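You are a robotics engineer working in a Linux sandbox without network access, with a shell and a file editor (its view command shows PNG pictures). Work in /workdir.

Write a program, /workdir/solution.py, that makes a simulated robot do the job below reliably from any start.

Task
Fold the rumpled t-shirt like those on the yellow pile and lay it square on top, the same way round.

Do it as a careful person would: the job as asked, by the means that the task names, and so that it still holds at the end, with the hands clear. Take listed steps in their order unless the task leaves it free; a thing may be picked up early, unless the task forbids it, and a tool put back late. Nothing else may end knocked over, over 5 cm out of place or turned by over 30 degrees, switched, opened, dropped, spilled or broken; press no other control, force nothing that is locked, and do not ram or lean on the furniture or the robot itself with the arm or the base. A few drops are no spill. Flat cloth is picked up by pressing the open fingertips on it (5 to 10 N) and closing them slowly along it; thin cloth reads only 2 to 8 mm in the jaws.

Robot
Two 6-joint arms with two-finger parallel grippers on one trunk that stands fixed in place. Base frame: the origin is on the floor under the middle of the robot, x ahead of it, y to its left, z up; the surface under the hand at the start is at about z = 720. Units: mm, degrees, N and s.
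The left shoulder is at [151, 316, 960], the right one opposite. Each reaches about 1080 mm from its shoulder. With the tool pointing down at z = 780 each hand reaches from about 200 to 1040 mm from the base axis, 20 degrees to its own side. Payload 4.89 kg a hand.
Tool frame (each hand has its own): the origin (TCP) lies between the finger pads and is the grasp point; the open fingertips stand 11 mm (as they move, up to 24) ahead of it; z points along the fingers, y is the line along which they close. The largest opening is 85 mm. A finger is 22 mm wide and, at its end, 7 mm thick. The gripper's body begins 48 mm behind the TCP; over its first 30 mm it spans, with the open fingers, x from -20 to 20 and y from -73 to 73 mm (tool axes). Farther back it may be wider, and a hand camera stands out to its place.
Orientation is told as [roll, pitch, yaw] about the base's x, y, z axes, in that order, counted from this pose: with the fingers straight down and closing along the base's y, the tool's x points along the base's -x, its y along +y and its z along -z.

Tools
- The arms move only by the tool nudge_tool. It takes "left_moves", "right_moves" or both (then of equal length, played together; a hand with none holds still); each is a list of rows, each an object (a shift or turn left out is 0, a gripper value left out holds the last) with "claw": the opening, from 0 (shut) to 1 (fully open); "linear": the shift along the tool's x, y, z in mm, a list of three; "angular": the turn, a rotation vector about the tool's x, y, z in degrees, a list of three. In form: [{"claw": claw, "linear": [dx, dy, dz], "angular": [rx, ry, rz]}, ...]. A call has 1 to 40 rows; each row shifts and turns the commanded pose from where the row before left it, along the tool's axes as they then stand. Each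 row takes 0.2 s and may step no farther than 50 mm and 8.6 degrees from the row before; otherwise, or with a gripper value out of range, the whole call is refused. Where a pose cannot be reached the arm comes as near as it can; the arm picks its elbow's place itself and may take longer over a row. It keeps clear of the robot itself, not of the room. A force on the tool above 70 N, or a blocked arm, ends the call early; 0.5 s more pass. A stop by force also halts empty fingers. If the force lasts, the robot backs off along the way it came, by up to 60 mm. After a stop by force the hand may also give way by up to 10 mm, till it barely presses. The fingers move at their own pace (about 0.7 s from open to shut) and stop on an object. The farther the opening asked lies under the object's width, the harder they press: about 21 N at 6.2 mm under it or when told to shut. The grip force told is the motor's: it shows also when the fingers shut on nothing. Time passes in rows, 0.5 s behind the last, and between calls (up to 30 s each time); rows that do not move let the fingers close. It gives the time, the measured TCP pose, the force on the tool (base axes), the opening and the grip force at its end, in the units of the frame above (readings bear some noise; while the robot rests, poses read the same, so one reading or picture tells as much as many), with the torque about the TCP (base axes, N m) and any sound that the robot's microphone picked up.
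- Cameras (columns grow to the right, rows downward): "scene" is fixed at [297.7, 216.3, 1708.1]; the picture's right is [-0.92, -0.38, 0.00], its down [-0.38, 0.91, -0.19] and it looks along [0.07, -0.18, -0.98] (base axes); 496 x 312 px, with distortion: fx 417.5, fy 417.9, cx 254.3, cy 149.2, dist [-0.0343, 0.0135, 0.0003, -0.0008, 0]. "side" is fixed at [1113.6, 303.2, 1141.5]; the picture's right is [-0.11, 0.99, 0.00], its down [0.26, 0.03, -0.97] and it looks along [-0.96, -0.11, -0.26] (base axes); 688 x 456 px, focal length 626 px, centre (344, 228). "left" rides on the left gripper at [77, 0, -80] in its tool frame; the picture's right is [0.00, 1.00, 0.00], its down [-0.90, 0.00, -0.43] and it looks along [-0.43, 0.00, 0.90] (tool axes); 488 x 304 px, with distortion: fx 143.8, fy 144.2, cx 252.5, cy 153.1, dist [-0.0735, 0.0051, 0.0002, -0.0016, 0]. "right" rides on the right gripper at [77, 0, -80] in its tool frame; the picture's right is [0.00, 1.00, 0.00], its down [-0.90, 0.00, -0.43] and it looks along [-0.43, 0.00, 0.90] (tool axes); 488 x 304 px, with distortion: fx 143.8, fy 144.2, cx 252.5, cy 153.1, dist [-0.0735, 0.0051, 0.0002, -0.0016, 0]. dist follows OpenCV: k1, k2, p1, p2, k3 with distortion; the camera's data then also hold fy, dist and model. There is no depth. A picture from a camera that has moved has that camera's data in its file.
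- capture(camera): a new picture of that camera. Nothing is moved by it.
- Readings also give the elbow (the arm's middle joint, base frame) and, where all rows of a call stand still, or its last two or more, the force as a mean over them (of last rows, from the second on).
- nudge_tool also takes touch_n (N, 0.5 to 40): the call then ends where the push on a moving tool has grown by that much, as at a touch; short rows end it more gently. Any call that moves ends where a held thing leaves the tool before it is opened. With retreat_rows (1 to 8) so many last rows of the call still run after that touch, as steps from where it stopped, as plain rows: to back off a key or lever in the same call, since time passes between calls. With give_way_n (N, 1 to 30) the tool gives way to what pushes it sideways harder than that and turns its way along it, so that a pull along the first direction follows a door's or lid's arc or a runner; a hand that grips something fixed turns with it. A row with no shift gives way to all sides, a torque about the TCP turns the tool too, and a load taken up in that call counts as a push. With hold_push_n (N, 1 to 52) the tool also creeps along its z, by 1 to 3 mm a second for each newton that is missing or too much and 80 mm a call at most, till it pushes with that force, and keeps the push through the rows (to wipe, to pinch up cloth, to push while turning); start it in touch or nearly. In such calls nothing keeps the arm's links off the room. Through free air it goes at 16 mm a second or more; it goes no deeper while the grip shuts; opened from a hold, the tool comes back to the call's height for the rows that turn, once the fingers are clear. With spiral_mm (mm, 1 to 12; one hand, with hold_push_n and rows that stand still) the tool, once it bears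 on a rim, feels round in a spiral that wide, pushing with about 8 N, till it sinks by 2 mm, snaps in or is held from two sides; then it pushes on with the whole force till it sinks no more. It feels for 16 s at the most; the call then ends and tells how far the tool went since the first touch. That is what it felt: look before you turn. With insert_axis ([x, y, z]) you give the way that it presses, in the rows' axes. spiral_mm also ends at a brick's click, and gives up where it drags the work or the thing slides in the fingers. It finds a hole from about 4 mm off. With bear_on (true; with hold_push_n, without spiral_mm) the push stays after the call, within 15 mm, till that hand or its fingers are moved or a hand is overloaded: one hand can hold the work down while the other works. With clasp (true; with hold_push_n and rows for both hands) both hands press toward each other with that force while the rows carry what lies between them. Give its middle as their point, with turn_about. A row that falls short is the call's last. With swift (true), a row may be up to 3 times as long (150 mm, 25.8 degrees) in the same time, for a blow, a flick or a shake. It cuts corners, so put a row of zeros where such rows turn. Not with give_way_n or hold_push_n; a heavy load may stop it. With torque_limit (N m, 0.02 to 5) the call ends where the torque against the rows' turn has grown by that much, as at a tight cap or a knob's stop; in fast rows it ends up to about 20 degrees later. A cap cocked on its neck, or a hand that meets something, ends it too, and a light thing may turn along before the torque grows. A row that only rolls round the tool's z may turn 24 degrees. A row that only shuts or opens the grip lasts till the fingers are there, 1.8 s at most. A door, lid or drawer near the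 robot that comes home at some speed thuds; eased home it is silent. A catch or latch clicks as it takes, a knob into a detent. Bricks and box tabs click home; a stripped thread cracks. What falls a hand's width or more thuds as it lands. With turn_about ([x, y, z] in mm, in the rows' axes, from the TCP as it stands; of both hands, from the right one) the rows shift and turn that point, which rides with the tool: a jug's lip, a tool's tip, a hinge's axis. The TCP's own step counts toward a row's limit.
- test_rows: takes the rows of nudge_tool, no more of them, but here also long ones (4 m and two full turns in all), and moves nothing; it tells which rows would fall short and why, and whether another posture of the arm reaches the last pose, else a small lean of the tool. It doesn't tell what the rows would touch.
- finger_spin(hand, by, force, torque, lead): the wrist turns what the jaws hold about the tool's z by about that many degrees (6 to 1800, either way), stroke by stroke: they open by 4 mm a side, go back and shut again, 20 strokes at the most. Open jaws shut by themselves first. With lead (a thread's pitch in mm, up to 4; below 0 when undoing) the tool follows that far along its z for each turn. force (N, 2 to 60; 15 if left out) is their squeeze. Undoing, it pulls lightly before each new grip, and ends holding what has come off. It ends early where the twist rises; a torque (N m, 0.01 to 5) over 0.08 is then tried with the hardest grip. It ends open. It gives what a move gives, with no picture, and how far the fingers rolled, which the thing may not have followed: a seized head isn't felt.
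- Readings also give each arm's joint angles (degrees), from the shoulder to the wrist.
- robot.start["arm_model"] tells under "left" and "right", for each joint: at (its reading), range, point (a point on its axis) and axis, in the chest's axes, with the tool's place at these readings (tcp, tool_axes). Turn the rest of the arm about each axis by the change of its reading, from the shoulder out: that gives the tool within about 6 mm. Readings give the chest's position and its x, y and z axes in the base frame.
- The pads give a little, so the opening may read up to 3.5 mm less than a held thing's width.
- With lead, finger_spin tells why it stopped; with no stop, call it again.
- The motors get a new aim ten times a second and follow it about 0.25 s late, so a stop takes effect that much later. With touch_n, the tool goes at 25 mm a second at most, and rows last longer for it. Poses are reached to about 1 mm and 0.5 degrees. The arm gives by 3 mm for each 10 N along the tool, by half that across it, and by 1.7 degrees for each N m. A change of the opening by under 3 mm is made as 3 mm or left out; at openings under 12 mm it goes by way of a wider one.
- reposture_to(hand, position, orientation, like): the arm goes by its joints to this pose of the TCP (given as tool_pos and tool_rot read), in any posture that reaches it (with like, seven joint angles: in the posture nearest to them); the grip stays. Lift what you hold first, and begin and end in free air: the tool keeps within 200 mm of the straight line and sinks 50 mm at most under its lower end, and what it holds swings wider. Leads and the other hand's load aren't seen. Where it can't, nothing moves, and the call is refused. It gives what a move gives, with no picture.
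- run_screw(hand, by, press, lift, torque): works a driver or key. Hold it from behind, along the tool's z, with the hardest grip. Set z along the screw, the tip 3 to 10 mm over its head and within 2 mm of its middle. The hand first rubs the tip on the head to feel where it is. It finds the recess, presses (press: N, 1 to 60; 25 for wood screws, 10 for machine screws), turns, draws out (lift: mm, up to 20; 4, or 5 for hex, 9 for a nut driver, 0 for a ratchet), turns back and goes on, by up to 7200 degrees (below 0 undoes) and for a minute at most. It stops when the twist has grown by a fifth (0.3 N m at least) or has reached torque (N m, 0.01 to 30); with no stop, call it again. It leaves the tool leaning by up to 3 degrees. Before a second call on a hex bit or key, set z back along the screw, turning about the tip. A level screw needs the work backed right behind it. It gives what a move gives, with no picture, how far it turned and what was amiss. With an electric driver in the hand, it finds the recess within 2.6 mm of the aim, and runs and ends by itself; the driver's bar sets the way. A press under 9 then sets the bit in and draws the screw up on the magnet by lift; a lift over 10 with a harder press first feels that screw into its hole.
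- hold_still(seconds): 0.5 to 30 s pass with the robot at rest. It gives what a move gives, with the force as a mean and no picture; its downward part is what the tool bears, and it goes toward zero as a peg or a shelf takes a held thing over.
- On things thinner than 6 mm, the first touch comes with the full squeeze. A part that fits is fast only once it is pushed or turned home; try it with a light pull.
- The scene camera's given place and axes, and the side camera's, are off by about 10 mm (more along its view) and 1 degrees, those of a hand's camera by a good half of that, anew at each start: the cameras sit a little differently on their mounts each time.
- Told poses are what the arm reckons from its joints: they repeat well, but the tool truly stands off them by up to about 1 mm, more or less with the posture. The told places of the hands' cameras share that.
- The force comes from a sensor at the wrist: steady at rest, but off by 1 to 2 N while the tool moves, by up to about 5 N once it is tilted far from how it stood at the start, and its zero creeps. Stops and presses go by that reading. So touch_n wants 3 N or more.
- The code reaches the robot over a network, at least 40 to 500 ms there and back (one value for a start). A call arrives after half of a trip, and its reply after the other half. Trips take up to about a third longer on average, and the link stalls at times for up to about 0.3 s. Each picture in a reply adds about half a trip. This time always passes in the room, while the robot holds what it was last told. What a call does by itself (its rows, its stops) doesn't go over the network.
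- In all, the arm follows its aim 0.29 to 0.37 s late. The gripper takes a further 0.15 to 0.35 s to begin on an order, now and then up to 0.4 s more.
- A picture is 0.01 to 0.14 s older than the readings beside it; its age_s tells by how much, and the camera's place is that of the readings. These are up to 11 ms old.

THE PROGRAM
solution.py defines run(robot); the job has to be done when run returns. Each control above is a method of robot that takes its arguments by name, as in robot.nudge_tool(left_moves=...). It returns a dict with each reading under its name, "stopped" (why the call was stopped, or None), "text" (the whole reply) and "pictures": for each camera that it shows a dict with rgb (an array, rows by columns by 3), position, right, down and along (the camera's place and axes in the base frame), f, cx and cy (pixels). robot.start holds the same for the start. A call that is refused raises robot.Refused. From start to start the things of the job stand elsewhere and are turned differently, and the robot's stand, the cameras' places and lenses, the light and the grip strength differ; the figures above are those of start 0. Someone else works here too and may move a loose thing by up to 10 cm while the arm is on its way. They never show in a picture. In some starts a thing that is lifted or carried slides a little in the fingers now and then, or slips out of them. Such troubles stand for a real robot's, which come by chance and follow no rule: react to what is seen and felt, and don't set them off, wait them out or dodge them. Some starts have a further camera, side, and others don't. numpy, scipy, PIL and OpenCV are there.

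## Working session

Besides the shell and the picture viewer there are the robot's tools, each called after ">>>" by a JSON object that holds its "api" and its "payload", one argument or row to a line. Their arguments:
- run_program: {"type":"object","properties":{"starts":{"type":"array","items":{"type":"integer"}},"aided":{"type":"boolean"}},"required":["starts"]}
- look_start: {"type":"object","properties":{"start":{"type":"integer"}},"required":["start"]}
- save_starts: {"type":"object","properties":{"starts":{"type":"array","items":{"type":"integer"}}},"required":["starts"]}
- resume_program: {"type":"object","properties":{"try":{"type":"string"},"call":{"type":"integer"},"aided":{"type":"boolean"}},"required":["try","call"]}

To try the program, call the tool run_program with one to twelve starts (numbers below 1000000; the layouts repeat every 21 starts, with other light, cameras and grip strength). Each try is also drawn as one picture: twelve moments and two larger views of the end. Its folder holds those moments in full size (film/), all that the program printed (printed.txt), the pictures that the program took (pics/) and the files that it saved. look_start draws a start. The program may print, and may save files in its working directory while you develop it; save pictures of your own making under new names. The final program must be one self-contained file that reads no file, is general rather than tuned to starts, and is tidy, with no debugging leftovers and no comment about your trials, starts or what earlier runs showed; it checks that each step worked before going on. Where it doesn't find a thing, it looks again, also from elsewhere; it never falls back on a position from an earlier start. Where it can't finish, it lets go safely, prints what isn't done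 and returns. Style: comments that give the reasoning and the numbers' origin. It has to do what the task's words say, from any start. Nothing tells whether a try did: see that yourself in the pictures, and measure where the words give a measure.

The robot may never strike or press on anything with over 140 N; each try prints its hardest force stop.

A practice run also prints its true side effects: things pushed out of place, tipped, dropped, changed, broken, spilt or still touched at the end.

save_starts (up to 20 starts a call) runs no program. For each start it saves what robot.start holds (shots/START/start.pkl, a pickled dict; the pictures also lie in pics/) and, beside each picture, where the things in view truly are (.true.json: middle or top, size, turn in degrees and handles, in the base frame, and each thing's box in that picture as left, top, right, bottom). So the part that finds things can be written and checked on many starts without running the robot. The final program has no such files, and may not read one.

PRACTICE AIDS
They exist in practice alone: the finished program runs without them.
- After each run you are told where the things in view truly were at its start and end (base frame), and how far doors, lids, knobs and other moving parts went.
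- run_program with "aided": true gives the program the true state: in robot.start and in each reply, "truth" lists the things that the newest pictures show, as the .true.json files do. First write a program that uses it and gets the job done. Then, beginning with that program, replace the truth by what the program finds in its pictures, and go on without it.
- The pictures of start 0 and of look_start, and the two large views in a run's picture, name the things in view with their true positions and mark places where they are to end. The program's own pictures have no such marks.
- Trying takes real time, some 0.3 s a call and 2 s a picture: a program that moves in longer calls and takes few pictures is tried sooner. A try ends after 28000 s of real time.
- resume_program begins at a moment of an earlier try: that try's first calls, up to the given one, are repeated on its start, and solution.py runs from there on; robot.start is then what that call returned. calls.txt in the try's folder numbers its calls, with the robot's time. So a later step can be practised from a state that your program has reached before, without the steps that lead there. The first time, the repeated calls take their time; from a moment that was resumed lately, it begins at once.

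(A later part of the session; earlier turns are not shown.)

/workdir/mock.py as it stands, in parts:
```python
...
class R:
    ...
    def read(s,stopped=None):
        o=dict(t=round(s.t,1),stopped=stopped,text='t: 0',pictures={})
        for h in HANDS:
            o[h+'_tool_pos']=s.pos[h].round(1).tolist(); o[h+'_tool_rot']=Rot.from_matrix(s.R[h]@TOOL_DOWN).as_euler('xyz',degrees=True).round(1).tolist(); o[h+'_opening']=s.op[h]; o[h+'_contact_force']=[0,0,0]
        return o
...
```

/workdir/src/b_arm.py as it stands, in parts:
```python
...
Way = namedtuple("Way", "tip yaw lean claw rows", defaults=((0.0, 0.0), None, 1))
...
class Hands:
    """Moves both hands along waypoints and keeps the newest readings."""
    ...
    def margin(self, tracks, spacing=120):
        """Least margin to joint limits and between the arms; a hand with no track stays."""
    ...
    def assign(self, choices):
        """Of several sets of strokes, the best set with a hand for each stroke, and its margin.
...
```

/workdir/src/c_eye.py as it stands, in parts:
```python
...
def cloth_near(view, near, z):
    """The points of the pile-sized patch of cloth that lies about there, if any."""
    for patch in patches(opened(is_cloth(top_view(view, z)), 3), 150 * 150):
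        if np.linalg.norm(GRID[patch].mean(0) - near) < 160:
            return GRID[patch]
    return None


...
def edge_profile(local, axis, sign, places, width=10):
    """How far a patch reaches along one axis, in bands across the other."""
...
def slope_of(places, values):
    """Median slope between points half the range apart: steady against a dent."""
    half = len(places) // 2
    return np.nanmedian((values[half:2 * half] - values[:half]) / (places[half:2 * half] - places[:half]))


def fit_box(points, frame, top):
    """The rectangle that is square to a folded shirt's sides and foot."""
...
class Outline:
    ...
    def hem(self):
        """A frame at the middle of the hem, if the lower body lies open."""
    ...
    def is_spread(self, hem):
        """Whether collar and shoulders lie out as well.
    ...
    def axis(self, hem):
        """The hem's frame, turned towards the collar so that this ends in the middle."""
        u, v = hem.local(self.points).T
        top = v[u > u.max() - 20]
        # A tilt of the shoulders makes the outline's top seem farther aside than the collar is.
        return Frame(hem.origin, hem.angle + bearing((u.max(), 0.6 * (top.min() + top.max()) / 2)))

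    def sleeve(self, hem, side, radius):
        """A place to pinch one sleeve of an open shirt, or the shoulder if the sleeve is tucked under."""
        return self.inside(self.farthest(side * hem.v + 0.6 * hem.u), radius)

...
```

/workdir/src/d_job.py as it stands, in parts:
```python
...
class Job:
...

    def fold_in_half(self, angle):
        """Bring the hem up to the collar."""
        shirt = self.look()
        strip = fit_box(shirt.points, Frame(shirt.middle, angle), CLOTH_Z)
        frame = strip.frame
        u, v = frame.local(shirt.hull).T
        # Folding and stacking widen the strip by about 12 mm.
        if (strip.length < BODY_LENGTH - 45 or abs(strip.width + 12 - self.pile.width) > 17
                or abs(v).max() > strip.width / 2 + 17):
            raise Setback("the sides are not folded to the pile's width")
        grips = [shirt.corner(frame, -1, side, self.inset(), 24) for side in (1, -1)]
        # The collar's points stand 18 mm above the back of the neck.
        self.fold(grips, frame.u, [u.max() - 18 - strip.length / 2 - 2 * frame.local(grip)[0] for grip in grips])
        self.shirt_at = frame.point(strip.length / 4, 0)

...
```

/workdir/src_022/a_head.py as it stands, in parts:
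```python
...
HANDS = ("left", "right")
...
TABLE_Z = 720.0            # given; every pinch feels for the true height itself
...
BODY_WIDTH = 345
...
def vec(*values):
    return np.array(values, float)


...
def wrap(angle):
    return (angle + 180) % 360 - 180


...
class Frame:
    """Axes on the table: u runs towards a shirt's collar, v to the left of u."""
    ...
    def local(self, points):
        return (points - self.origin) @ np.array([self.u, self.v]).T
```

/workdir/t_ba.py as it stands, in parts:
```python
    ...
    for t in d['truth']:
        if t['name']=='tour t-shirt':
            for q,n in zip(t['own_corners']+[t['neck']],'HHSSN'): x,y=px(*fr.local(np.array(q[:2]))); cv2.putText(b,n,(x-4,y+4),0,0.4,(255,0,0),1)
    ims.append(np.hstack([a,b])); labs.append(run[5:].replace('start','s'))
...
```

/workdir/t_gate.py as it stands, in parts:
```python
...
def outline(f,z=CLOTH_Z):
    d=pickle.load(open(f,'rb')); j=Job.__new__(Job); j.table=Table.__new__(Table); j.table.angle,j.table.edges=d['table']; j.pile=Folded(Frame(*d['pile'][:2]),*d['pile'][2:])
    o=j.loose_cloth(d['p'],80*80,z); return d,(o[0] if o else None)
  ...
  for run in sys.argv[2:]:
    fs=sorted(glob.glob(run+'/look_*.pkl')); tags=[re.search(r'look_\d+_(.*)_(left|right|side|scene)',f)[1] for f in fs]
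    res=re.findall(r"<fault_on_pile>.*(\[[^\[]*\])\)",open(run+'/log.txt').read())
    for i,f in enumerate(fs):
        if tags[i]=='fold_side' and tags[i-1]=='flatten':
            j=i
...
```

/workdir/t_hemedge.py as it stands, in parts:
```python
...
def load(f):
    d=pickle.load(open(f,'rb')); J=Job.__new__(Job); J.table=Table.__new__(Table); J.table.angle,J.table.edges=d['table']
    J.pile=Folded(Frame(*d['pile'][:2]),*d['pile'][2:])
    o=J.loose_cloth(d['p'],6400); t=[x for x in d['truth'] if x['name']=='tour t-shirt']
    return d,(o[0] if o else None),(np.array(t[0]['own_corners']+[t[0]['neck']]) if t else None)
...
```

View /workdir/tmp/a.png

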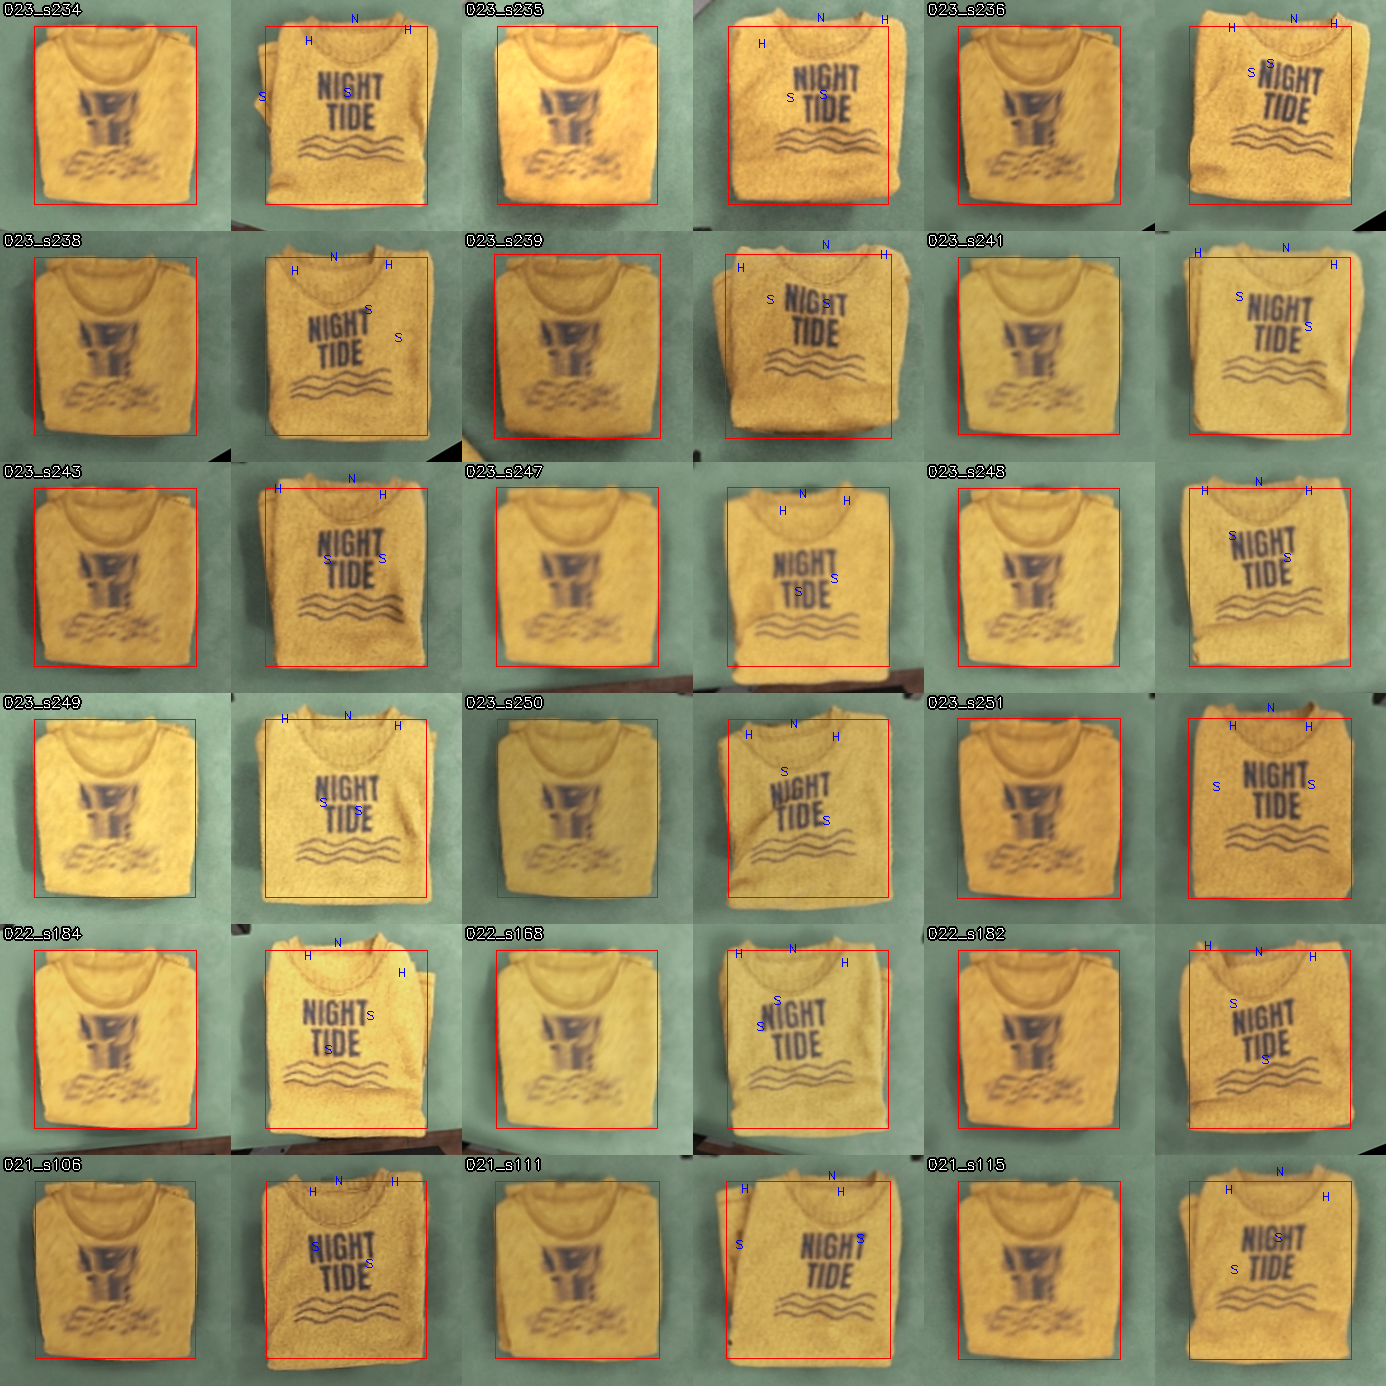

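```bash
cd /workdir; cat > t_lat.py <<'E'
from t_gate import *
def K(d):
    t=[x for x in d['truth'] if x['name']=='tour t-shirt'][0]; return np.array(t['own_corners']+[t['neck']])
rows=[]
for run in sys.argv[1:]:
    fs=sorted(glob.glob(run+'/look_*.pkl')); tags=[re.search(r'look_\d+_(.*)_(left|right|side|scene)',f)[1] for f in fs]
    for i,f in enumerate(fs):
        if tags[i]=='fold_side' and tags[i-1]=='flatten':
            j=i
            while j<len(fs) and tags[j]!='flatten': j+=1
            seq=list(zip(tags[i:j],fs[i:j])); st=[g for t,g in seq if t=='stack']; fa=[g for t,g in seq if t=='fault_on_pile']; fh=[g for t,g in seq if t=='fold_in_half']
            if not fa: continue
            d,o=outline(fs[i]); hem=o.hem()
            if not hem: continue
            d1,o1=outline(fh[-1]); s=fit_box(o1.points,Frame(o1.middle,hem.angle),722); k1=s.frame.local(K(d1)[:,:2]); l=s.frame.local(o1.points)
            us=np.array([-215,0,130]); w1=edge_profile(l,1,1,us)-edge_profile(l,1,-1,us)
            d2,o2=outline(st[-1],TABLE_Z+14); p=fit_box(o2.points,Frame(o2.middle,hem.angle),748); k2=p.frame.local(K(d2)[:,:2]); l=p.frame.local(o2.points)
            vs=np.linspace(-75,75,12); foot=np.degrees(slope_of(vs,edge_profile(l,0,-1,vs)))
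            d3=pickle.load(open(fa[1],'rb')); P=Frame(*d3['pile'][:2]); k3=P.local(K(d3)[:,:2])
            pts=cloth_near(d3['p'],P.origin,788); l3=np.sort(P.local(pts),0); W=l3[-10,1]-l3[10,1]
            r=(*w1,abs(k1[0,1]-k1[1,1]),abs(k2[0,1]-k2[1,1]),abs(k3[0,1]-k3[1,1]),W,k1[4,1],-k2[4,1],k3[4,1],-k2[:2,1].mean(),k3[:2,1].mean(),foot,wrap(P.angle),k3[4,0],p.length)
            rows.append(r); print(run[5:].replace('start','s').ljust(9),'strip w %3.0f %3.0f %3.0f | sepH %3.0f %3.0f %3.0f W %3.0f | neck v %3.0f %3.0f %3.0f | hem v %3.0f %3.0f | foot %4.1f pile %3.0f neck u %3.0f len %3.0f'%r)
R=np.array(rows); print(R.mean(0).round(1)); print(R.std(0).round(1)); np.set_printoptions(linewidth=200); C=np.corrcoef(R.T).round(2); print('sepH',C[5]); print('W',C[6]); print('neck',C[9]); print('hem',C[11]); print('neck u',C[14])
E
python3 t_lat.py runs/019_* runs/02[123]_*
```

```text
019_s105  strip w 178 196 200 | sepH  62  55 118 W 217 | neck v   7  -8   2 | hem v  -8  -4 | foot -0.1 pile  14 neck u 123 len 232
019_s108  strip w 175 192 196 | sepH  31  29  86 W 217 | neck v  13 -10  -3 | hem v -12 -13 | foot -2.1 pile  17 neck u 120 len 235
019_s110  strip w 184 196 200 | sepH  40  47 106 W 213 | neck v  -3  -0  -3 | hem v  11  -0 | foot -0.1 pile -32 neck u 130 len 229
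019_s117  strip w 188 199 194 | sepH  54  52 114 W 217 | neck v -16  15   8 | hem v   2   9 | foot -0.0 pile  -4 neck u 125 len 232
019_s121  strip w 198 210 212 | sepH  77  81 129 W 228 | neck v  -2   3 -18 | hem v   7  12 | foot  1.0 pile  -5 neck u 126 len 229
019_s122  strip w 186 199 200 | sepH  51  67 112 W 218 | neck v -14   2   2 | hem v  -4   8 | foot -0.3 pile  -4 neck u 115 len 237
019_s124  strip w 172 192 196 | sepH  37  43 127 W 215 | neck v   3  -0  12 | hem v  -2 -24 | foot -2.6 pile   7 neck u 120 len 235
019_s125  strip w 190 200 194 | sepH  63  70 122 W 221 | neck v   6  -9  -9 | hem v  -5   5 | foot -1.4 pile   8 neck u 126 len 234
021_s106  strip w 184 200 196 | sepH  43  52 117 W 224 | neck v -12   8  10 | hem v  -1   3 | foot  0.2 pile  -2 neck u 127 len 230
021_s106  strip w 184 195 200 | sepH  51  60 107 W 213 | neck v  -3  -2  10 | hem v   3  -9 | foot -1.2 pile  -2 neck u 117 len 239
021_s107  strip w 189 197 203 | sepH  48  55 148 W 231 | neck v   8 -14 -10 | hem v  13   7 | foot  0.9 pile   8 neck u 130 len 229
021_s109  strip w 182 204 199 | sepH  68  71 209 W 257 | neck v -17  -6   5 | hem v  21  21 | foot  4.0 pile  45 neck u 135 len 216
021_s111  strip w 191 206 194 | sepH  42  45 116 W 221 | neck v  -3  -6 -11 | hem v  10  -5 | foot  1.9 pile  -3 neck u 126 len 234
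021_s111  strip w 194 194 192 | sepH  53  59 126 W 232 | neck v  17 -24 -31 | hem v   7  21 | foot  1.9 pile   1 neck u 123 len 234
021_s112  strip w 168 189 192 | sepH  54  25  72 W 202 | neck v   9  -6  -6 | hem v  10  -1 | foot  0.6 pile -32 neck u 107 len 239
021_s113  strip w 176 195 203 | sepH  78  72 152 W 237 | neck v  -4   4  14 | hem v  22  22 | foot  1.1 pile  48 neck u 105 len 237
021_s115  strip w 175 206 203 | sepH  48  50 116 W 234 | neck v   5  -5  14 | hem v  11  18 | foot -1.8 pile  -1 neck u 126 len 224
021_s115  strip w 185 194 196 | sepH  60  70 126 W 224 | neck v   5  -5 -12 | hem v  -1  -9 | foot  1.6 pile  -1 neck u 128 len 231
021_s118  strip w 184 201 202 | sepH  56  57 106 W 219 | neck v  13 -15  -7 | hem v  -3  -9 | foot  2.1 pile -26 neck u 121 len 229
021_s134  strip w 184 214 210 | sepH  63  62 168 W 240 | neck v -32  24  32 | hem v  11 -14 | foot -0.5 pile  48 neck u 127 len 231
021_s151  strip w 186 202 202 | sepH  60  59 217 W 254 | neck v  -9   8  -3 | hem v  12  36 | foot  0.5 pile  44 neck u 132 len 225
022_s168  strip w 190 197 192 | sepH  72  55 137 W 217 | neck v -10  14  20 | hem v  17  22 | foot -0.8 pile  14 neck u 118 len 228
022_s171  strip w 172 200 200 | sepH  48  33  92 W 219 | neck v -12   8  17 | hem v   1  15 | foot -3.1 pile  17 neck u  97 len 231
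022_s171  strip w 188 194 194 | sepH  48  64 117 W 214 | neck v   3  -4   6 | hem v  -2  -1 | foot  0.2 pile  17 neck u 126 len 232
022_s172  strip w 180 200 200 | sepH  34  31 120 W 229 | neck v  -1   3  -3 | hem v   0  -5 | foot -1.6 pile  46 neck u 130 len 232
022_s173  strip w 178 196 192 | sepH  20  26  92 W 220 | neck v  -5  11  -1 | hem v   0  -7 | foot -1.9 pile -32 neck u 133 len 230
022_s176  strip w 189 204 209 | sepH  60  71 174 W 237 | neck v  -0  -4  -3 | hem v   3  11 | foot -1.9 pile  48 neck u 128 len 230
022_s177  strip w 183 203 203 | sepH  52  48 154 W 230 | neck v -21  10   3 | hem v  -4  -0 | foot -0.7 pile -18 neck u 134 len 229
022_s182  strip w 192 205 202 | sepH  59  73 137 W 220 | neck v   5  -4  15 | hem v   6  14 | foot -0.2 pile -23 neck u 114 len 231
022_s184  strip w 184 192 190 | sepH  39  44 122 W 215 | neck v -15  11  11 | hem v  -9 -10 | foot -1.9 pile  -5 neck u 126 len 231
022_s193  strip w 166 192 197 | sepH  38  17 128 W 218 | neck v  -5   9  24 | hem v   3  -8 | foot  0.4 pile  46 neck u 114 len 231
022_s197  strip w 185 194 193 | sepH  48  42 182 W 224 | neck v -16  13  24 | hem v  -8   2 | foot -1.2 pile  47 neck u 132 len 234
022_s218  strip w 181 200 195 | sepH  79  75 190 W 234 | neck v  -4   1   9 | hem v  18  31 | foot  2.2 pile  47 neck u 131 len 227
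023_s234  strip w 190 199 185 | sepH  50  51 128 W 229 | neck v  -0   5 -11 | hem v   3 -15 | foot  2.4 pile  18 neck u 125 len 233
023_s235  strip w 184 210 204 | sepH  63  43 159 W 226 | neck v  15 -17 -16 | hem v  -0 -19 | foot  1.2 pile  46 neck u 127 len 228
023_s236  strip w 190 202 206 | sepH  51  63 132 W 231 | neck v  15 -10 -31 | hem v   3 -16 | foot  0.2 pile -32 neck u 127 len 231
023_s238  strip w 174 195 199 | sepH  59  47 122 W 215 | neck v -13   9  16 | hem v  -6   6 | foot  0.6 pile -32 neck u 116 len 234
023_s239  strip w 196 202 200 | sepH  63  70 186 W 249 | neck v   5   2 -22 | hem v   3  -5 | foot  1.4 pile  47 neck u 133 len 229
023_s241  strip w 178 192 188 | sepH  65  59 177 W 225 | neck v  -8   7 -20 | hem v   9   7 | foot  0.7 pile  -1 neck u 128 len 232
023_s243  strip w 183 193 191 | sepH  77  50 136 W 212 | neck v  -3  -6  -7 | hem v  -1  21 | foot -0.5 pile  -4 neck u 128 len 239
023_s247  strip w 182 194 198 | sepH  30  49  83 W 214 | neck v  -7   5   8 | hem v   1  -7 | foot -0.1 pile  -5 neck u 110 len 236
023_s248  strip w 186 192 195 | sepH  75  52 136 W 213 | neck v  -6   6  16 | hem v  10  18 | foot  0.6 pile  -4 neck u 125 len 234
023_s249  strip w 184 206 208 | sepH  41  49 147 W 227 | neck v  -1   3  -2 | hem v   3   7 | foot -1.5 pile -12 neck u 120 len 232
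023_s250  strip w 170 200 200 | sepH  46  26 114 W 219 | neck v  -3   7  20 | hem v   8  22 | foot  0.4 pile   7 neck u 110 len 230
023_s251  strip w 192 202 196 | sepH  48  51  99 W 205 | neck v  -1  -8  -1 | hem v   7   0 | foot -0.1 pile   9 neck u 131 len 230
[183.4 198.8 198.3  53.4  52.7 132.4 223.9  -2.6   0.6   1.5   3.7   3.5
   0.    8.2 123.4 231.5]
[ 7.2  5.5  5.8 13.5 14.8 32.1 11.4 10.2  9.5 14.2  7.8 13.8  1.5 25.7
  8.3  4. ]
sepH [ 0.25  0.34  0.21  0.53  0.48  1.    0.79 -0.26  0.15 -0.03  0.38  0.37  0.34  0.6   0.5  -0.52]
W [ 0.25  0.51  0.38  0.3   0.44  0.79  1.   -0.13  0.03 -0.18  0.42  0.3   0.35  0.56  0.4  -0.63]
neck [-0.47 -0.06  0.02 -0.06 -0.24 -0.03 -0.18 -0.62  0.64  1.    0.04  0.16 -0.34  0.2  -0.35 -0.02]
hem [ 0.07  0.06  0.04  0.53  0.3   0.37  0.3  -0.2   0.08  0.16  0.55  1.    0.18  0.15 -0.07 -0.28]
neck u [ 0.48  0.25 -0.04  0.07  0.26  0.5   0.4  -0.05 -0.07 -0.35 -0.01 -0.07  0.2   0.15  1.   -0.47]
```

```bash
cd /workdir; cat > t_slv.py <<'E'
from t_gate import *
def K(d):
    t=[x for x in d['truth'] if x['name']=='tour t-shirt'][0]; return np.array(t['own_corners']+[t['neck']])
rows=[]
for run in sys.argv[1:]:
    fs=sorted(glob.glob(run+'/look_*.pkl')); tags=[re.search(r'look_\d+_(.*)_(left|right|side|scene)',f)[1] for f in fs]
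    for i,f in enumerate(fs):
        if tags[i]=='fold_side' and tags[i-1]=='flatten':
            j=i
            while j<len(fs) and tags[j]!='flatten': j+=1
            seq=list(zip(tags[i:j],fs[i:j])); fa=[g for t,g in seq if t=='fault_on_pile']; fh=[g for t,g in seq if t=='fold_in_half']
            if not fh: continue
            d,o=outline(fs[i]); hem=o.hem()
            if not hem or not o.is_spread(hem): continue
            hem=o.axis(hem); k0=hem.local(K(d)[:,:2])
            d1,o1=outline(fh[0]); s=fit_box(o1.points,Frame(o1.middle,hem.angle),722); k1=s.frame.local(K(d1)[:,:2])
            k3=None
            if fa: d3=pickle.load(open(fa[1],'rb')); P=Frame(*d3['pile'][:2]); k3=P.local(K(d3)[:,:2])
            u,v=hem.local(o.points).T
            for side in(1,-1):
                k=2+int(np.argmax(side*k0[2:4,1])); g=hem.local(o.sleeve(hem,side,45))
                rows.append((side*g[1],run[5:].replace('start','s'),side,g[0],(side*v).max(),(side*v>BODY_WIDTH/2+8).sum()*4,k0[k,0],side*k0[k,1],side*k1[k,1],-side*k3[k,1] if fa else np.nan,np.linalg.norm(k0[k]-g)))
for r in sorted(rows): print('grip v %3.0f %-9s %2d u %3.0f reach %3.0f area %5.0f | tip %3.0f %3.0f -> strip %4.0f pile %4.0f | grip-tip %3.0f'%r) if r[0]<205 or abs(r[8])>60 else 0
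print(len(rows)); R=np.array([r[8:10] for r in rows if r[0]>=205]); print(np.nanmean(R,0),np.nanstd(R,0),np.nanmax(abs(R),0))
E
python3 t_slv.py runs/016_* runs/019_* runs/02[123]_*
cat > t_m.py <<'E'
import pickle
exec(''.join(open('/workdir/src/'+f).read() for f in('a_head.py','b_arm.py')))
st=pickle.load(open('shots/0/start.pkl','rb'))
class R: start=st
H=Hands(R)
for l,r,yaw in (((472,-299,816),(827,-240,816),-3),((323,-178,819),(756,-176,820),0),((809,58,823),(474,182,823),-6),((776,210,819),(304,212,820),0)):
    print([round(H.margin({h:[Way(vec(*p)+(0,0,dz-24),yaw)] for h,p in zip(HANDS,(l,r))})) for dz in(-70,0,25,50,75,105)])
for gap in (110,116,122,130,140):
    print(gap,[round(H.assign([[[Way(vec(x,y+s*gap/2,724),-90),Way(vec((x+350)/2,y+s*gap/2,900),-90),Way(vec(350,y+s*gap/2,730),-90)] for s in(1,-1)]])[1]) for x,y in((800,100),(760,140),(820,-90),(760,0))])
E
python3 t_m.py
```

```text
grip v 147 022_s172  -1 u 414 reach 192 area   628 | tip 344 167 -> strip   92 pile   95 | grip-tip  72
grip v 149 022_s177  -1 u 424 reach 209 area  2124 | tip 346 164 -> strip  131 pile  nan | grip-tip  79
grip v 164 023_s234  -1 u 384 reach 208 area  1780 | tip 308 188 -> strip   95 pile  109 | grip-tip  80
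grip v 165 022_s173  -1 u 402 reach 203 area  1536 | tip 332 164 -> strip   73 pile   77 | grip-tip  70
grip v 174 021_s111   1 u 403 reach 204 area  2168 | tip 381 154 -> strip   52 pile   67 | grip-tip  30
grip v 175 023_s239  -1 u 412 reach 203 area  2620 | tip 389 159 -> strip   34 pile   49 | grip-tip  28
grip v 176 019_s125  -1 u 405 reach 212 area  3160 | tip 353 156 -> strip   56 pile   71 | grip-tip  56
grip v 178 023_s250   1 u 408 reach 201 area  1116 | tip 412 146 -> strip  -29 pile  -31 | grip-tip  32
grip v 179 023_s251  -1 u 392 reach 214 area  3356 | tip 352 150 -> strip   76 pile   70 | grip-tip  49
grip v 179 019_s117   1 u 393 reach 203 area  1412 | tip 395 148 -> strip  -12 pile  -12 | grip-tip  32
grip v 181 021_s111  -1 u 379 reach 231 area  4244 | tip 329 220 -> strip   66 pile   63 | grip-tip  64
grip v 181 023_s251   1 u 401 reach 219 area  4096 | tip 362 168 -> strip   48 pile   54 | grip-tip  41
grip v 182 021_s111  -1 u 375 reach 208 area  3080 | tip 328 179 -> strip   86 pile   90 | grip-tip  47
grip v 183 016_s104  -1 u 401 reach 207 area  3532 | tip 382 156 -> strip   55 pile   59 | grip-tip  33
grip v 184 021_s115  -1 u 376 reach 223 area  4684 | tip 333 175 -> strip   43 pile   47 | grip-tip  44
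grip v 185 022_s168  -1 u 398 reach 223 area  4316 | tip 367 183 -> strip   48 pile   62 | grip-tip  31
grip v 186 021_s151  -1 u 393 reach 209 area  1836 | tip 405 163 -> strip   -4 pile  nan | grip-tip  26
grip v 186 021_s111   1 u 401 reach 211 area  1960 | tip 417 156 -> strip   18 pile   20 | grip-tip  34
grip v 188 021_s106  -1 u 358 reach 212 area  1840 | tip 343 208 -> strip   -1 pile   -7 | grip-tip  26
grip v 189 021_s113   1 u 397 reach 212 area  2356 | tip 405 169 -> strip  -28 pile  -29 | grip-tip  22
grip v 189 023_s235  -1 u 355 reach 214 area  1612 | tip 355 201 -> strip   22 pile   23 | grip-tip  12
grip v 190 022_s177  -1 u 370 reach 214 area  1924 | tip 381 211 -> strip   -9 pile    6 | grip-tip  24
grip v 191 019_s121  -1 u 374 reach 215 area  1928 | tip 378 211 -> strip  -39 pile  -40 | grip-tip  21
grip v 191 021_s115  -1 u 336 reach 219 area  1696 | tip 335 212 -> strip   28 pile   38 | grip-tip  21
grip v 192 022_s168   1 u 396 reach 216 area  2660 | tip 414 178 -> strip  -30 pile  -40 | grip-tip  23
grip v 192 016_s85   -1 u 376 reach 218 area  1700 | tip 383 213 -> strip  -22 pile  -18 | grip-tip  22
grip v 193 023_s236  -1 u 397 reach 216 area  2840 | tip 401 166 -> strip    8 pile    0 | grip-tip  27
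grip v 195 019_s121   1 u 342 reach 222 area  3060 | tip 323 218 -> strip   48 pile   53 | grip-tip  30
grip v 196 022_s193  -1 u 392 reach 218 area  4612 | tip 380 181 -> strip   41 pile   48 | grip-tip  19
grip v 196 022_s184   1 u 359 reach 228 area  2964 | tip 352 219 -> strip    4 pile  nan | grip-tip  24
grip v 196 022_s193   1 u 388 reach 220 area  2660 | tip 406 183 -> strip  -37 pile  -21 | grip-tip  22
grip v 198 019_s117  -1 u 388 reach 221 area  4748 | tip 379 174 -> strip   36 pile   39 | grip-tip  25
grip v 199 023_s239   1 u 345 reach 222 area  3024 | tip 350 208 -> strip    1 pile   24 | grip-tip  10
grip v 199 021_s115   1 u 378 reach 222 area  3404 | tip 379 209 -> strip   21 pile   11 | grip-tip  10
grip v 201 022_s182  -1 u 326 reach 225 area  2816 | tip 320 223 -> strip    9 pile    7 | grip-tip  23
grip v 202 016_s91    1 u 346 reach 229 area  2440 | tip 346 219 -> strip    8 pile   12 | grip-tip  18
grip v 204 023_s249  -1 u 345 reach 229 area  3156 | tip 347 224 -> strip  -14 pile  -16 | grip-tip  20
grip v 234 023_s238  -1 u 360 reach 259 area  7532 | tip 377 250 -> strip  -62 pile  -67 | grip-tip  23
116
[-24.77557832 -22.8792149 ] [15.46091235 17.58133436] [62.06068512 67.40763685]
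[81, 60, 51, 42, 33, 21]
[81, 58, 51, 43, 36, 28]
[69, 51, 44, 36, 26, 16]
[51, 24, 16, 7, -1, -10]
110 [22, 22, 22, 22]
116 [28, 28, 28, 28]
122 [34, 34, 34, 34]
130 [42, 42, 42, 42]
140 [52, 52, 52, 52]
```

```bash
cd /workdir; wc -l src/*.py; cat build.sh; cat src/a_head.py src/b_arm.py
```

```text
   86 src/a_head.py
  348 src/b_arm.py
  471 src/c_eye.py
  632 src/d_job.py
 1537 total
#!/bin/bash
cd /workdir
if [ "$1" = final ]; then cat src/a_head.py src/b_arm.py src/c_eye.py src/d_job.py > solution.py
else cat src/a_head.py src/b_arm.py src/c_eye.py src/d_job.py dev/var.py dev/wrap.py dev/states.py dev/resume.py dev/exp.py > solution.py; fi
python3 -c "import ast;ast.parse(open('solution.py').read())" && wc -l solution.py
"""Fold a rumpled t-shirt like those on the pile and lay it square on top.

Lengths are in mm and angles in degrees, in the robot's base frame.
"""
import itertools
from collections import namedtuple
from contextlib import suppress

import cv2
import numpy as np
from scipy import ndimage
from scipy.optimize import least_squares
from scipy.spatial.transform import Rotation

HANDS = ("left", "right")
SIDE = {"left": 1, "right": -1}
OTHER = {"left": "right", "right": "left"}
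TABLE_Z = 720.0            # given; every pinch feels for the true height itself
CLOTH_Z = TABLE_Z + 2      # the outline of two flat layers

# The shirt lying flat, as measured in top views. They serve to recognise it;
# the folds themselves are laid out from what is measured of it and of the pile.
BODY_WIDTH = 345
BODY_LENGTH = 480
SLEEVE_SPAN = 515
SLEEVE_TO_HEM = 370
DIAGONAL = 575             # from a hem corner to the opposite sleeve's tip
FLAT_AREA = 180000


class Setback(Exception):
    """A step did not work; the shirt has to be put down and looked at anew."""


class Miss(Setback):
    """A pinch failed; the shirt still lies as it did."""


class Lost(Setback):
    """No loose shirt lies on the table."""


# ---------------------------------------------------------------- geometry

def vec(*values):
    return np.array(values, float)


def unit(v):
    return v / np.linalg.norm(v)


def bearing(v):
    return float(np.degrees(np.arctan2(v[1], v[0])))


def toward(angle):
    return vec(np.cos(np.radians(angle)), np.sin(np.radians(angle)))


def leftward(v):
    return vec(-v[1], v[0])


def wrap(angle):
    return (angle + 180) % 360 - 180


def at_height(xy, z):
    return vec(xy[0], xy[1], z)


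class Frame:
    """Axes on the table: u runs towards a shirt's collar, v to the left of u."""

    def __init__(self, origin, angle):
        self.origin, self.angle = np.array(origin, float), angle
        self.u = toward(angle)
        self.v = leftward(self.u)

    def point(self, u, v):
        return self.origin + u * self.u + v * self.v

    def local(self, points):
        return (points - self.origin) @ np.array([self.u, self.v]).T


# ---------------------------------------------------------------- the arms

FINGER_TIP = 24            # shut fingertips stand this far ahead of the TCP
TOOL_DOWN = np.diag([-1.0, 1.0, -1.0])
SAFE_MARGIN = 28           # the robot keeps its arms up to 25 mm farther apart than Arm's radii do

# A hand's waypoint: where the fingertips are, the yaw (0: closing along y, camera
# towards the robot), the lean as a rotation vector about level axes, the opening
# (None keeps it) and the least number of rows to get there.
Way = namedtuple("Way", "tip yaw lean claw rows", defaults=((0.0, 0.0), None, 1))


def lean_to(direction, angle):
    """The lean that swings the fingertips towards a level direction."""
    return -leftward(direction) * angle


def leant_until(axes, direction, is_enough):
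    """A tool's axes with the fingertips swung towards a direction till its z passes a test."""
    leant = axes
    for angle in range(2, 72, 2):
        if is_enough(leant[:, 2]):
            break
        leant = Rotation.from_rotvec(at_height(lean_to(direction, angle), 0), degrees=True).as_matrix() @ axes
    return leant


def cross(a, b):
    return vec(a[1] * b[2] - a[2] * b[1], a[2] * b[0] - a[0] * b[2], a[0] * b[1] - a[1] * b[0])


def segment_gaps(a, b):
    """Least distances between all segments of a and all of b (each n x 2 x 3)."""
    p, d1 = a[:, None, 0], (a[:, 1] - a[:, 0])[:, None]
    q, d2 = b[None, :, 0], (b[:, 1] - b[:, 0])[None]
    r = p - q
    aa, ee, bb = (d1 * d1).sum(-1), (d2 * d2).sum(-1), (d1 * d2).sum(-1)
    cc, ff = (d1 * r).sum(-1), (d2 * r).sum(-1)
    s = np.clip((bb * ff - cc * ee) / np.maximum(aa * ee - bb * bb, 1e-6), 0, 1)
    t = np.clip((bb * s + ff) / ee, 0, 1)
    s = np.clip((bb * t - cc) / aa, 0, 1)
    return np.linalg.norm(r + s[..., None] * d1 - t[..., None] * d2, axis=-1)


class Arm:
    """Closed-form posture of one arm (elbow up), to choose grips that both arms can make."""

    # Link lengths, from the joint points in robot.start["arm_model"].
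    UPPER, FORE, OFFSET, WRIST, HAND = 425.0, 392.0, 134.0, 100.0, 242.0 + FINGER_TIP
    # Radii of the links listed in links(), judged from pictures of the arms.
    RADII = vec(62, 58, 46, 44, 44, 42, 22, 26)

    def __init__(self, start, hand):
        self.side = SIDE[hand]
        self.base = vec(*start["arm_model"][hand]["point"][0]) + start["chest position"]
        self.fence = np.inf    # how far out to its side the forearm may go while the hand is at the table

    def heading(self, point):
        """Direction of the arm's plane when its last wrist joint is over this point."""
        d = point[:2] - self.base[:2]
        return bearing(d) + self.side * np.degrees(np.arcsin(min(1, self.OFFSET / np.linalg.norm(d))))

    def wrist(self, tip, axis):
        """The last wrist joint, the one before it, and the normal of the arm's plane."""
        outer = tip - self.HAND * axis
        normal = at_height(-self.side * leftward(toward(self.heading(outer))), 0)
        return outer, outer - self.WRIST * self.side * unit(cross(normal, axis)), normal

    def slack(self, tip, axis):
        """How far the arm is from being fully stretched."""
        _, inner, normal = self.wrist(tip, axis)
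        return self.UPPER + self.FORE - np.linalg.norm(inner - self.OFFSET * normal - self.base)

    def room(self, tip, axis):
        """How far the wrist is from being too near the shoulder, which the robot refuses at 197 mm."""
        outer, inner, _ = self.wrist(tip, axis)
        return min(np.linalg.norm(inner - self.base) - 200, np.linalg.norm((outer - self.base)[:2]) - 170)

    def is_fenced_in(self, tip, axis):
        """Whether the forearm's end stays inside the fence, which gives way as the hand rises."""
        _, inner, normal = self.wrist(tip, axis)
        return self.side * (inner - self.OFFSET * normal)[1] < self.fence + max(0, tip[2] - TABLE_Z - 40)

    def orientation(self, way):
        """The tool's axes at a waypoint. Where an upright tool would not do, it leans as little as it must."""
        axes = (Rotation.from_rotvec(at_height(way.lean, 0), degrees=True)
                * Rotation.from_euler("z", way.yaw, degrees=True)).as_matrix() @ TOOL_DOWN
        # At the fence it leans mostly about the line of closing, which keeps both fingertips level.
        facing = toward(way.yaw)
        axes = leant_until(axes, self.side * unit(facing * facing[1] + (0, 0.25)),
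                           lambda z: self.is_fenced_in(way.tip, z))
        outward = way.tip[:2] - self.base[:2]
        # A nearly straight elbow is slow, so leave more slack up in the air.
        wanted = np.interp(way.tip[2], [800, 900], [6, 22])
        return leant_until(axes, unit(outward) * (1 if np.linalg.norm(outward) > 450 else -1),
                           lambda z: self.slack(way.tip, z) >= wanted and self.room(way.tip, z) >= 25)

    def links(self, way):
        """The links as segments, and the least margin to any limit of this arm."""
        axes = self.orientation(way)
        x, y, z = axes.T
        outer, inner, normal = self.wrist(way.tip, z)
        end = inner - self.OFFSET * normal
        chord = end - self.base
        length = np.linalg.norm(chord)
        along = (length ** 2 + self.UPPER ** 2 - self.FORE ** 2) / (2 * length)
        rise = np.sqrt(max(self.UPPER ** 2 - along ** 2, 0))
        elbow = self.base + unit(chord) * along + self.side * cross(normal, unit(chord)) * rise
        shift = self.OFFSET * normal
        tcp = way.tip - FINGER_TIP * z
        segments = np.array([
            (self.base, self.base + shift), (self.base + shift, elbow + shift), (elbow, end),
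            (end, inner), (inner, outer), (outer, tcp - 75 * z),
            (tcp - 45 * z - 45 * y, tcp - 45 * z + 45 * y), (tcp - 110 * z, tcp - 85 * z + 80 * x)])
        # The last joint ends at 175 degrees either way; the yaw tells which turn it is on.
        reference = unit(outer - inner)
        spin = np.degrees(np.arctan2(cross(-x, reference) @ z, -x @ reference))
        upright = way.yaw - self.heading(outer)
        spin = upright + wrap(spin - upright)
        return segments, min(3 * (170 - abs(spin)), 2 * self.room(way.tip, z), 10 * self.slack(way.tip, z))


def blend(a, b, t):
    return Way(a.tip + (b.tip - a.tip) * t, a.yaw + (b.yaw - a.yaw) * t,
               vec(*a.lean) + (vec(*b.lean) - a.lean) * t, b.claw)


class Hands:
    """Moves both hands along waypoints and keeps the newest readings."""

    def __init__(self, robot):
        self.robot, self.state = robot, robot.start
        self.arms = {h: Arm(robot.start, h) for h in HANDS}
        self.held = set()
        self.bumps = 0         # calls that ended against something
        self.at = {}
        for h in HANDS:
            self.adopt(h)

    def axes(self, h):
        return Rotation.from_euler("xyz", self.state[h + "_tool_rot"], degrees=True).as_matrix() @ TOOL_DOWN

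    def tip(self, h):
        return self.state[h + "_tool_pos"] + FINGER_TIP * self.axes(h)[:, 2]

    def adopt(self, h):
        """Take the measured place and yaw as the hand's waypoint, as after a stop."""
        axes, heading = self.axes(h), self.arms[h].heading(self.tip(h))
        upright = Rotation.align_vectors([[0, 0, -1]], [axes[:, 2]])[0].apply(axes[:, 0])
        self.at[h] = Way(self.tip(h), heading + wrap(bearing(-upright) - heading))

    def margin(self, tracks, spacing=120):
        """Least margin to joint limits and between the arms; a hand with no track stays."""
        count = max(map(len, tracks.values()))
        full = {h: list(tracks.get(h, [self.at[h]])) for h in HANDS}
        for track in full.values():
            track += track[-1:] * (count - len(track))
        least = np.inf
        for i in range(count):
            legs = {h: (full[h][max(i - 1, 0)], full[h][i]) for h in HANDS}
            steps = 1 + int(max(max(np.linalg.norm(b.tip - a.tip), 2 * abs(b.yaw - a.yaw))
                                for a, b in legs.values()) / spacing)
            for step in range(1, steps + 1):
                (one, m1), (two, m2) = (self.arms[h].links(blend(*legs[h], step / steps)) for h in HANDS)
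                gaps = segment_gaps(one, two) - Arm.RADII[:, None] - Arm.RADII[None]
                least = min(least, m1, m2, gaps.min())
        return least

    def rows(self, tracks, step):
        """Cut waypoints into rows; the hands reach their waypoints together."""
        rows = {h: [] for h in tracks}
        now = {h: (self.at[h]._replace(tip=self.tip(h)), self.axes(h)) for h in tracks}
        for i in range(max(map(len, tracks.values()))):
            goals = {h: track[min(i, len(track) - 1)] for h, track in tracks.items()}
            count = 1
            for h, goal in goals.items():
                way, axes = now[h]
                turn = Rotation.from_matrix(axes.T @ self.arms[h].orientation(goal)).magnitude()
                count = max(count, goal.rows, np.ceil(np.linalg.norm(goal.tip - way.tip) / step),
                            np.ceil(max(np.degrees(turn), abs(goal.yaw - way.yaw)) / 8))
            for h, goal in goals.items():
                way, axes = now[h]
                for j in range(1, int(count) + 1):
                    aim = self.arms[h].orientation(blend(way, goal, j / count))
                    turn = Rotation.from_matrix(axes.T @ aim).as_rotvec(degrees=True)
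                    turn *= min(1, 8.5 / max(np.linalg.norm(turn), 1e-9))
                    turned = axes @ Rotation.from_rotvec(turn, degrees=True).as_matrix()
                    shift = (goal.tip - way.tip) / count - FINGER_TIP * (turned[:, 2] - axes[:, 2])
                    row = {"linear": (axes.T @ shift).tolist(), "angular": turn.tolist()}
                    if goal.claw is not None:
                        row["claw"] = float(goal.claw)
                    rows[h].append(row)
                    axes = turned
                now[h] = goal, axes
        return rows

    def send(self, rows, **options):
        """Gives what went wrong, if anything did."""
        try:
            self.state = self.robot.nudge_tool(**{h + "_moves": r for h, r in rows.items()}, **options)
        except self.robot.Refused as refusal:
            return str(refusal)
        self.bumps += any(sign in (self.state["stopped"] or "") for sign in ("blocked", "passed its limit"))
        return self.state["stopped"] or ("out of reach" if "out of reach" in self.state["text"] else None)

    def move(self, tracks, step=45, first_row=None, **options):
        """Play the tracks. Any stop but an asked-for touch, or an emptied hand, is a setback."""
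        rows = {h: [first_row] * bool(first_row) + r for h, r in self.rows(tracks, step).items()}
        total, trouble = len(next(iter(rows.values()))), None
        for first in range(0, total, 40):
            trouble = self.send({h: r[first:first + 40] for h, r in rows.items()}, **options)
            if trouble:
                break
        if trouble and not ("touch_n" in options and "as much as was asked" in trouble):
            for h in tracks:
                self.adopt(h)
            raise Setback(trouble)
        for h, track in tracks.items():
            self.at[h] = track[-1]._replace(tip=self.tip(h) if trouble else track[-1].tip, claw=None, rows=1)
        if not all(map(self.has_cloth, self.held)):
            raise Setback("the cloth has left a hand")
        return bool(trouble)

    def has_cloth(self, h):
        # One layer reads 0.8 mm, empty jaws 0.
        return self.state[h + "_opening"] > 0.5

    def shifted(self, h, xy=(0, 0), z=0, **changes):
        return self.at[h]._replace(tip=self.at[h].tip + at_height(xy, z), **changes)

    def parked(self, h):
        """High on the hand's own side, out of the other arm's way and view."""
        return Way(vec(380, SIDE[h] * min(440, self.arms[h].fence - 40), 1060), 0.0, claw=1.0)

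    def travel(self, goals):
        """Take empty hands to their goals, by a way on which the arms clear each other."""
        moving = list(goals)
        raised = {h: self.shifted(h, z=max(0, min(900, goals[h].tip[2]) - self.at[h].tip[2])) for h in moving}
        routes = [{h: [goals[h]] for h in moving}]
        for first in moving if len(moving) == 2 else []:
            second = OTHER[first]
            routes.append({first: [goals[first]] * 2, second: [raised[second], goals[second]]})
            routes.append({first: [raised[first], goals[first], goals[first]],
                           second: [self.parked(second), self.parked(second), goals[second]]})
        routes.append({h: [self.parked(h), goals[h]] for h in moving})
        best, best_margin = None, -np.inf
        ends = min(self.margin({h: [goals[h]] for h in moving}), self.margin({h: [raised[h]] for h in moving}))
        for route in routes:
            margin = self.margin({h: [raised[h]] + route[h] for h in moving}, spacing=60)
            if margin > best_margin:
                best, best_margin = route, margin
            if margin >= min(SAFE_MARGIN + 10, ends - 2):
                break
        rise = any(raised[h].tip[2] > self.at[h].tip[2] + 20 for h in moving)
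        self.move({h: [raised[h]] * rise + best[h] for h in moving})

    def assign(self, choices):
        """Of several sets of strokes, the best set with a hand for each stroke, and its margin.

        A stroke is a list of waypoints that begins with a pinch. Half a turn of the
        tool gives the same pinch, which keeps the cameras and the last joints clear.
        """
        best, best_score, best_margin = None, -np.inf, -np.inf
        ample = SAFE_MARGIN + 20
        for rank, strokes in enumerate(choices):
            for hands in itertools.permutations(HANDS, len(strokes)):
                options = [self.turnings(h, stroke) for h, stroke in zip(hands, strokes)]
                for picked in itertools.product(*options):
                    cost = 3 * rank + sum(c for _, c in picked)
                    if ample - cost <= best_score:
                        continue
                    tracks = {h: [self.at[h] if h in self.held else self.parked(h)] for h in HANDS}
                    tracks.update({h: track for h, (track, _) in zip(hands, picked)})
                    margin = self.margin(tracks)
                    score = min(margin, ample) - cost
                    if score > best_score:
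                        best, best_score, best_margin = {h: tracks[h] for h in hands}, score, margin
        return best, best_margin

    def turnings(self, h, stroke):
        """The stroke in each half turn that the last joint allows, with a cost for awkwardness."""
        arm, found = self.arms[h], []
        spins = np.array([way.yaw - arm.heading(way.tip) for way in stroke])
        # A pinch needs both fingertips on the cloth, so the tool should not have to lean for it.
        lean = np.degrees(np.arccos(min(1, -arm.orientation(stroke[0]._replace(lean=(0, 0)))[2, 2])))
        for offset in range(-360, 361, 180):
            if h not in self.held and abs(spins + offset).max() < 168:
                cost = 1.5 * lean + 0.03 * abs(spins[0] + offset) + 0.01 * np.linalg.norm(stroke[0].tip - arm.base)
                found.append(([way._replace(yaw=way.yaw + offset) for way in stroke], cost))
        return found

    def pinch(self, spots, width):
        """Press the part-open fingertips on the cloth at each hand's waypoint and shut them slowly."""
        claw = width / 85
        idle = {h: self.parked(h) for h in HANDS if h not in self.held}
        self.travel(idle | {h: way._replace(tip=way.tip + vec(0, 0, 100), claw=claw) for h, way in spots.items()})
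        self.move({h: [way] for h, way in spots.items()})
        # Steps of about 7 mm; 7 N is the middle of the push that picks up flat cloth.
        rows = [{}] * 2 + [{"claw": float(c)} for c in np.linspace(claw, 0, round(width / 7) + 1)[1:]]
        trouble = self.send({h: rows for h in spots}, hold_push_n=7)
        for h in spots:
            self.at[h] = self.at[h]._replace(tip=self.tip(h))
        if trouble or not all(map(self.has_cloth, spots)):
            self.release(spots, width=width)
            raise Miss(trouble or "a pinch took no cloth")
        self.held |= set(spots)

    def let_go(self, tracks, width=24):
        """Open, in a row of its own so that the fingers are there in time, and play the tracks."""
        self.held -= set(tracks)
        self.move(tracks, first_row={"claw": width / 85})

    def release(self, hands, onward=(0, 0), width=24, rise=70):
        """Open and rise. Going onward first, the trailing finger brushes the pinched edge flat."""
        self.let_go({h: [self.shifted(h, onward, rows=3)] * any(onward) + [self.shifted(h, onward, rise)]
                     for h in hands}, width)

    def back_off(self):
        """Lift the hands a little, each in the direction that leaves the arms most room."""
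        shifts = [(0, 0)] + [50 * toward(angle) for angle in range(0, 360, 60)]
        choices = [{h: [self.shifted(h, shift, 50)] for h, shift in zip(HANDS, pair)}
                   for pair in itertools.product(shifts, repeat=2)]
        self.move(max(choices, key=lambda tracks: min(self.margin(tracks), 2 * SAFE_MARGIN)))

    def spaced(self, span):
        """Waypoints that put the hands this far apart about their present middle."""
        gap = self.at["left"].tip - self.at["right"].tip
        shift = unit(gap) * (span - np.linalg.norm(gap)) / 2
        return {h: [self.at[h]._replace(tip=self.at[h].tip + SIDE[h] * shift)] for h in HANDS}

    def span(self):
        return np.linalg.norm(self.tip("left") - self.tip("right"))

    def tauten(self, limit):
        """Part the hands up to a limit, ease off if the cloth pulls, and give the span reached.

        3 N is the least that the wrist feels; a pinch slips at about 15 N.
        """
        pulled = self.move(self.spaced(limit), touch_n=3)
        span = self.span()
        if pulled:
            self.move(self.spaced(span - 12))
        return span

    def capture(self, camera):
        return self.robot.capture(camera=camera)["pictures"][camera]
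```

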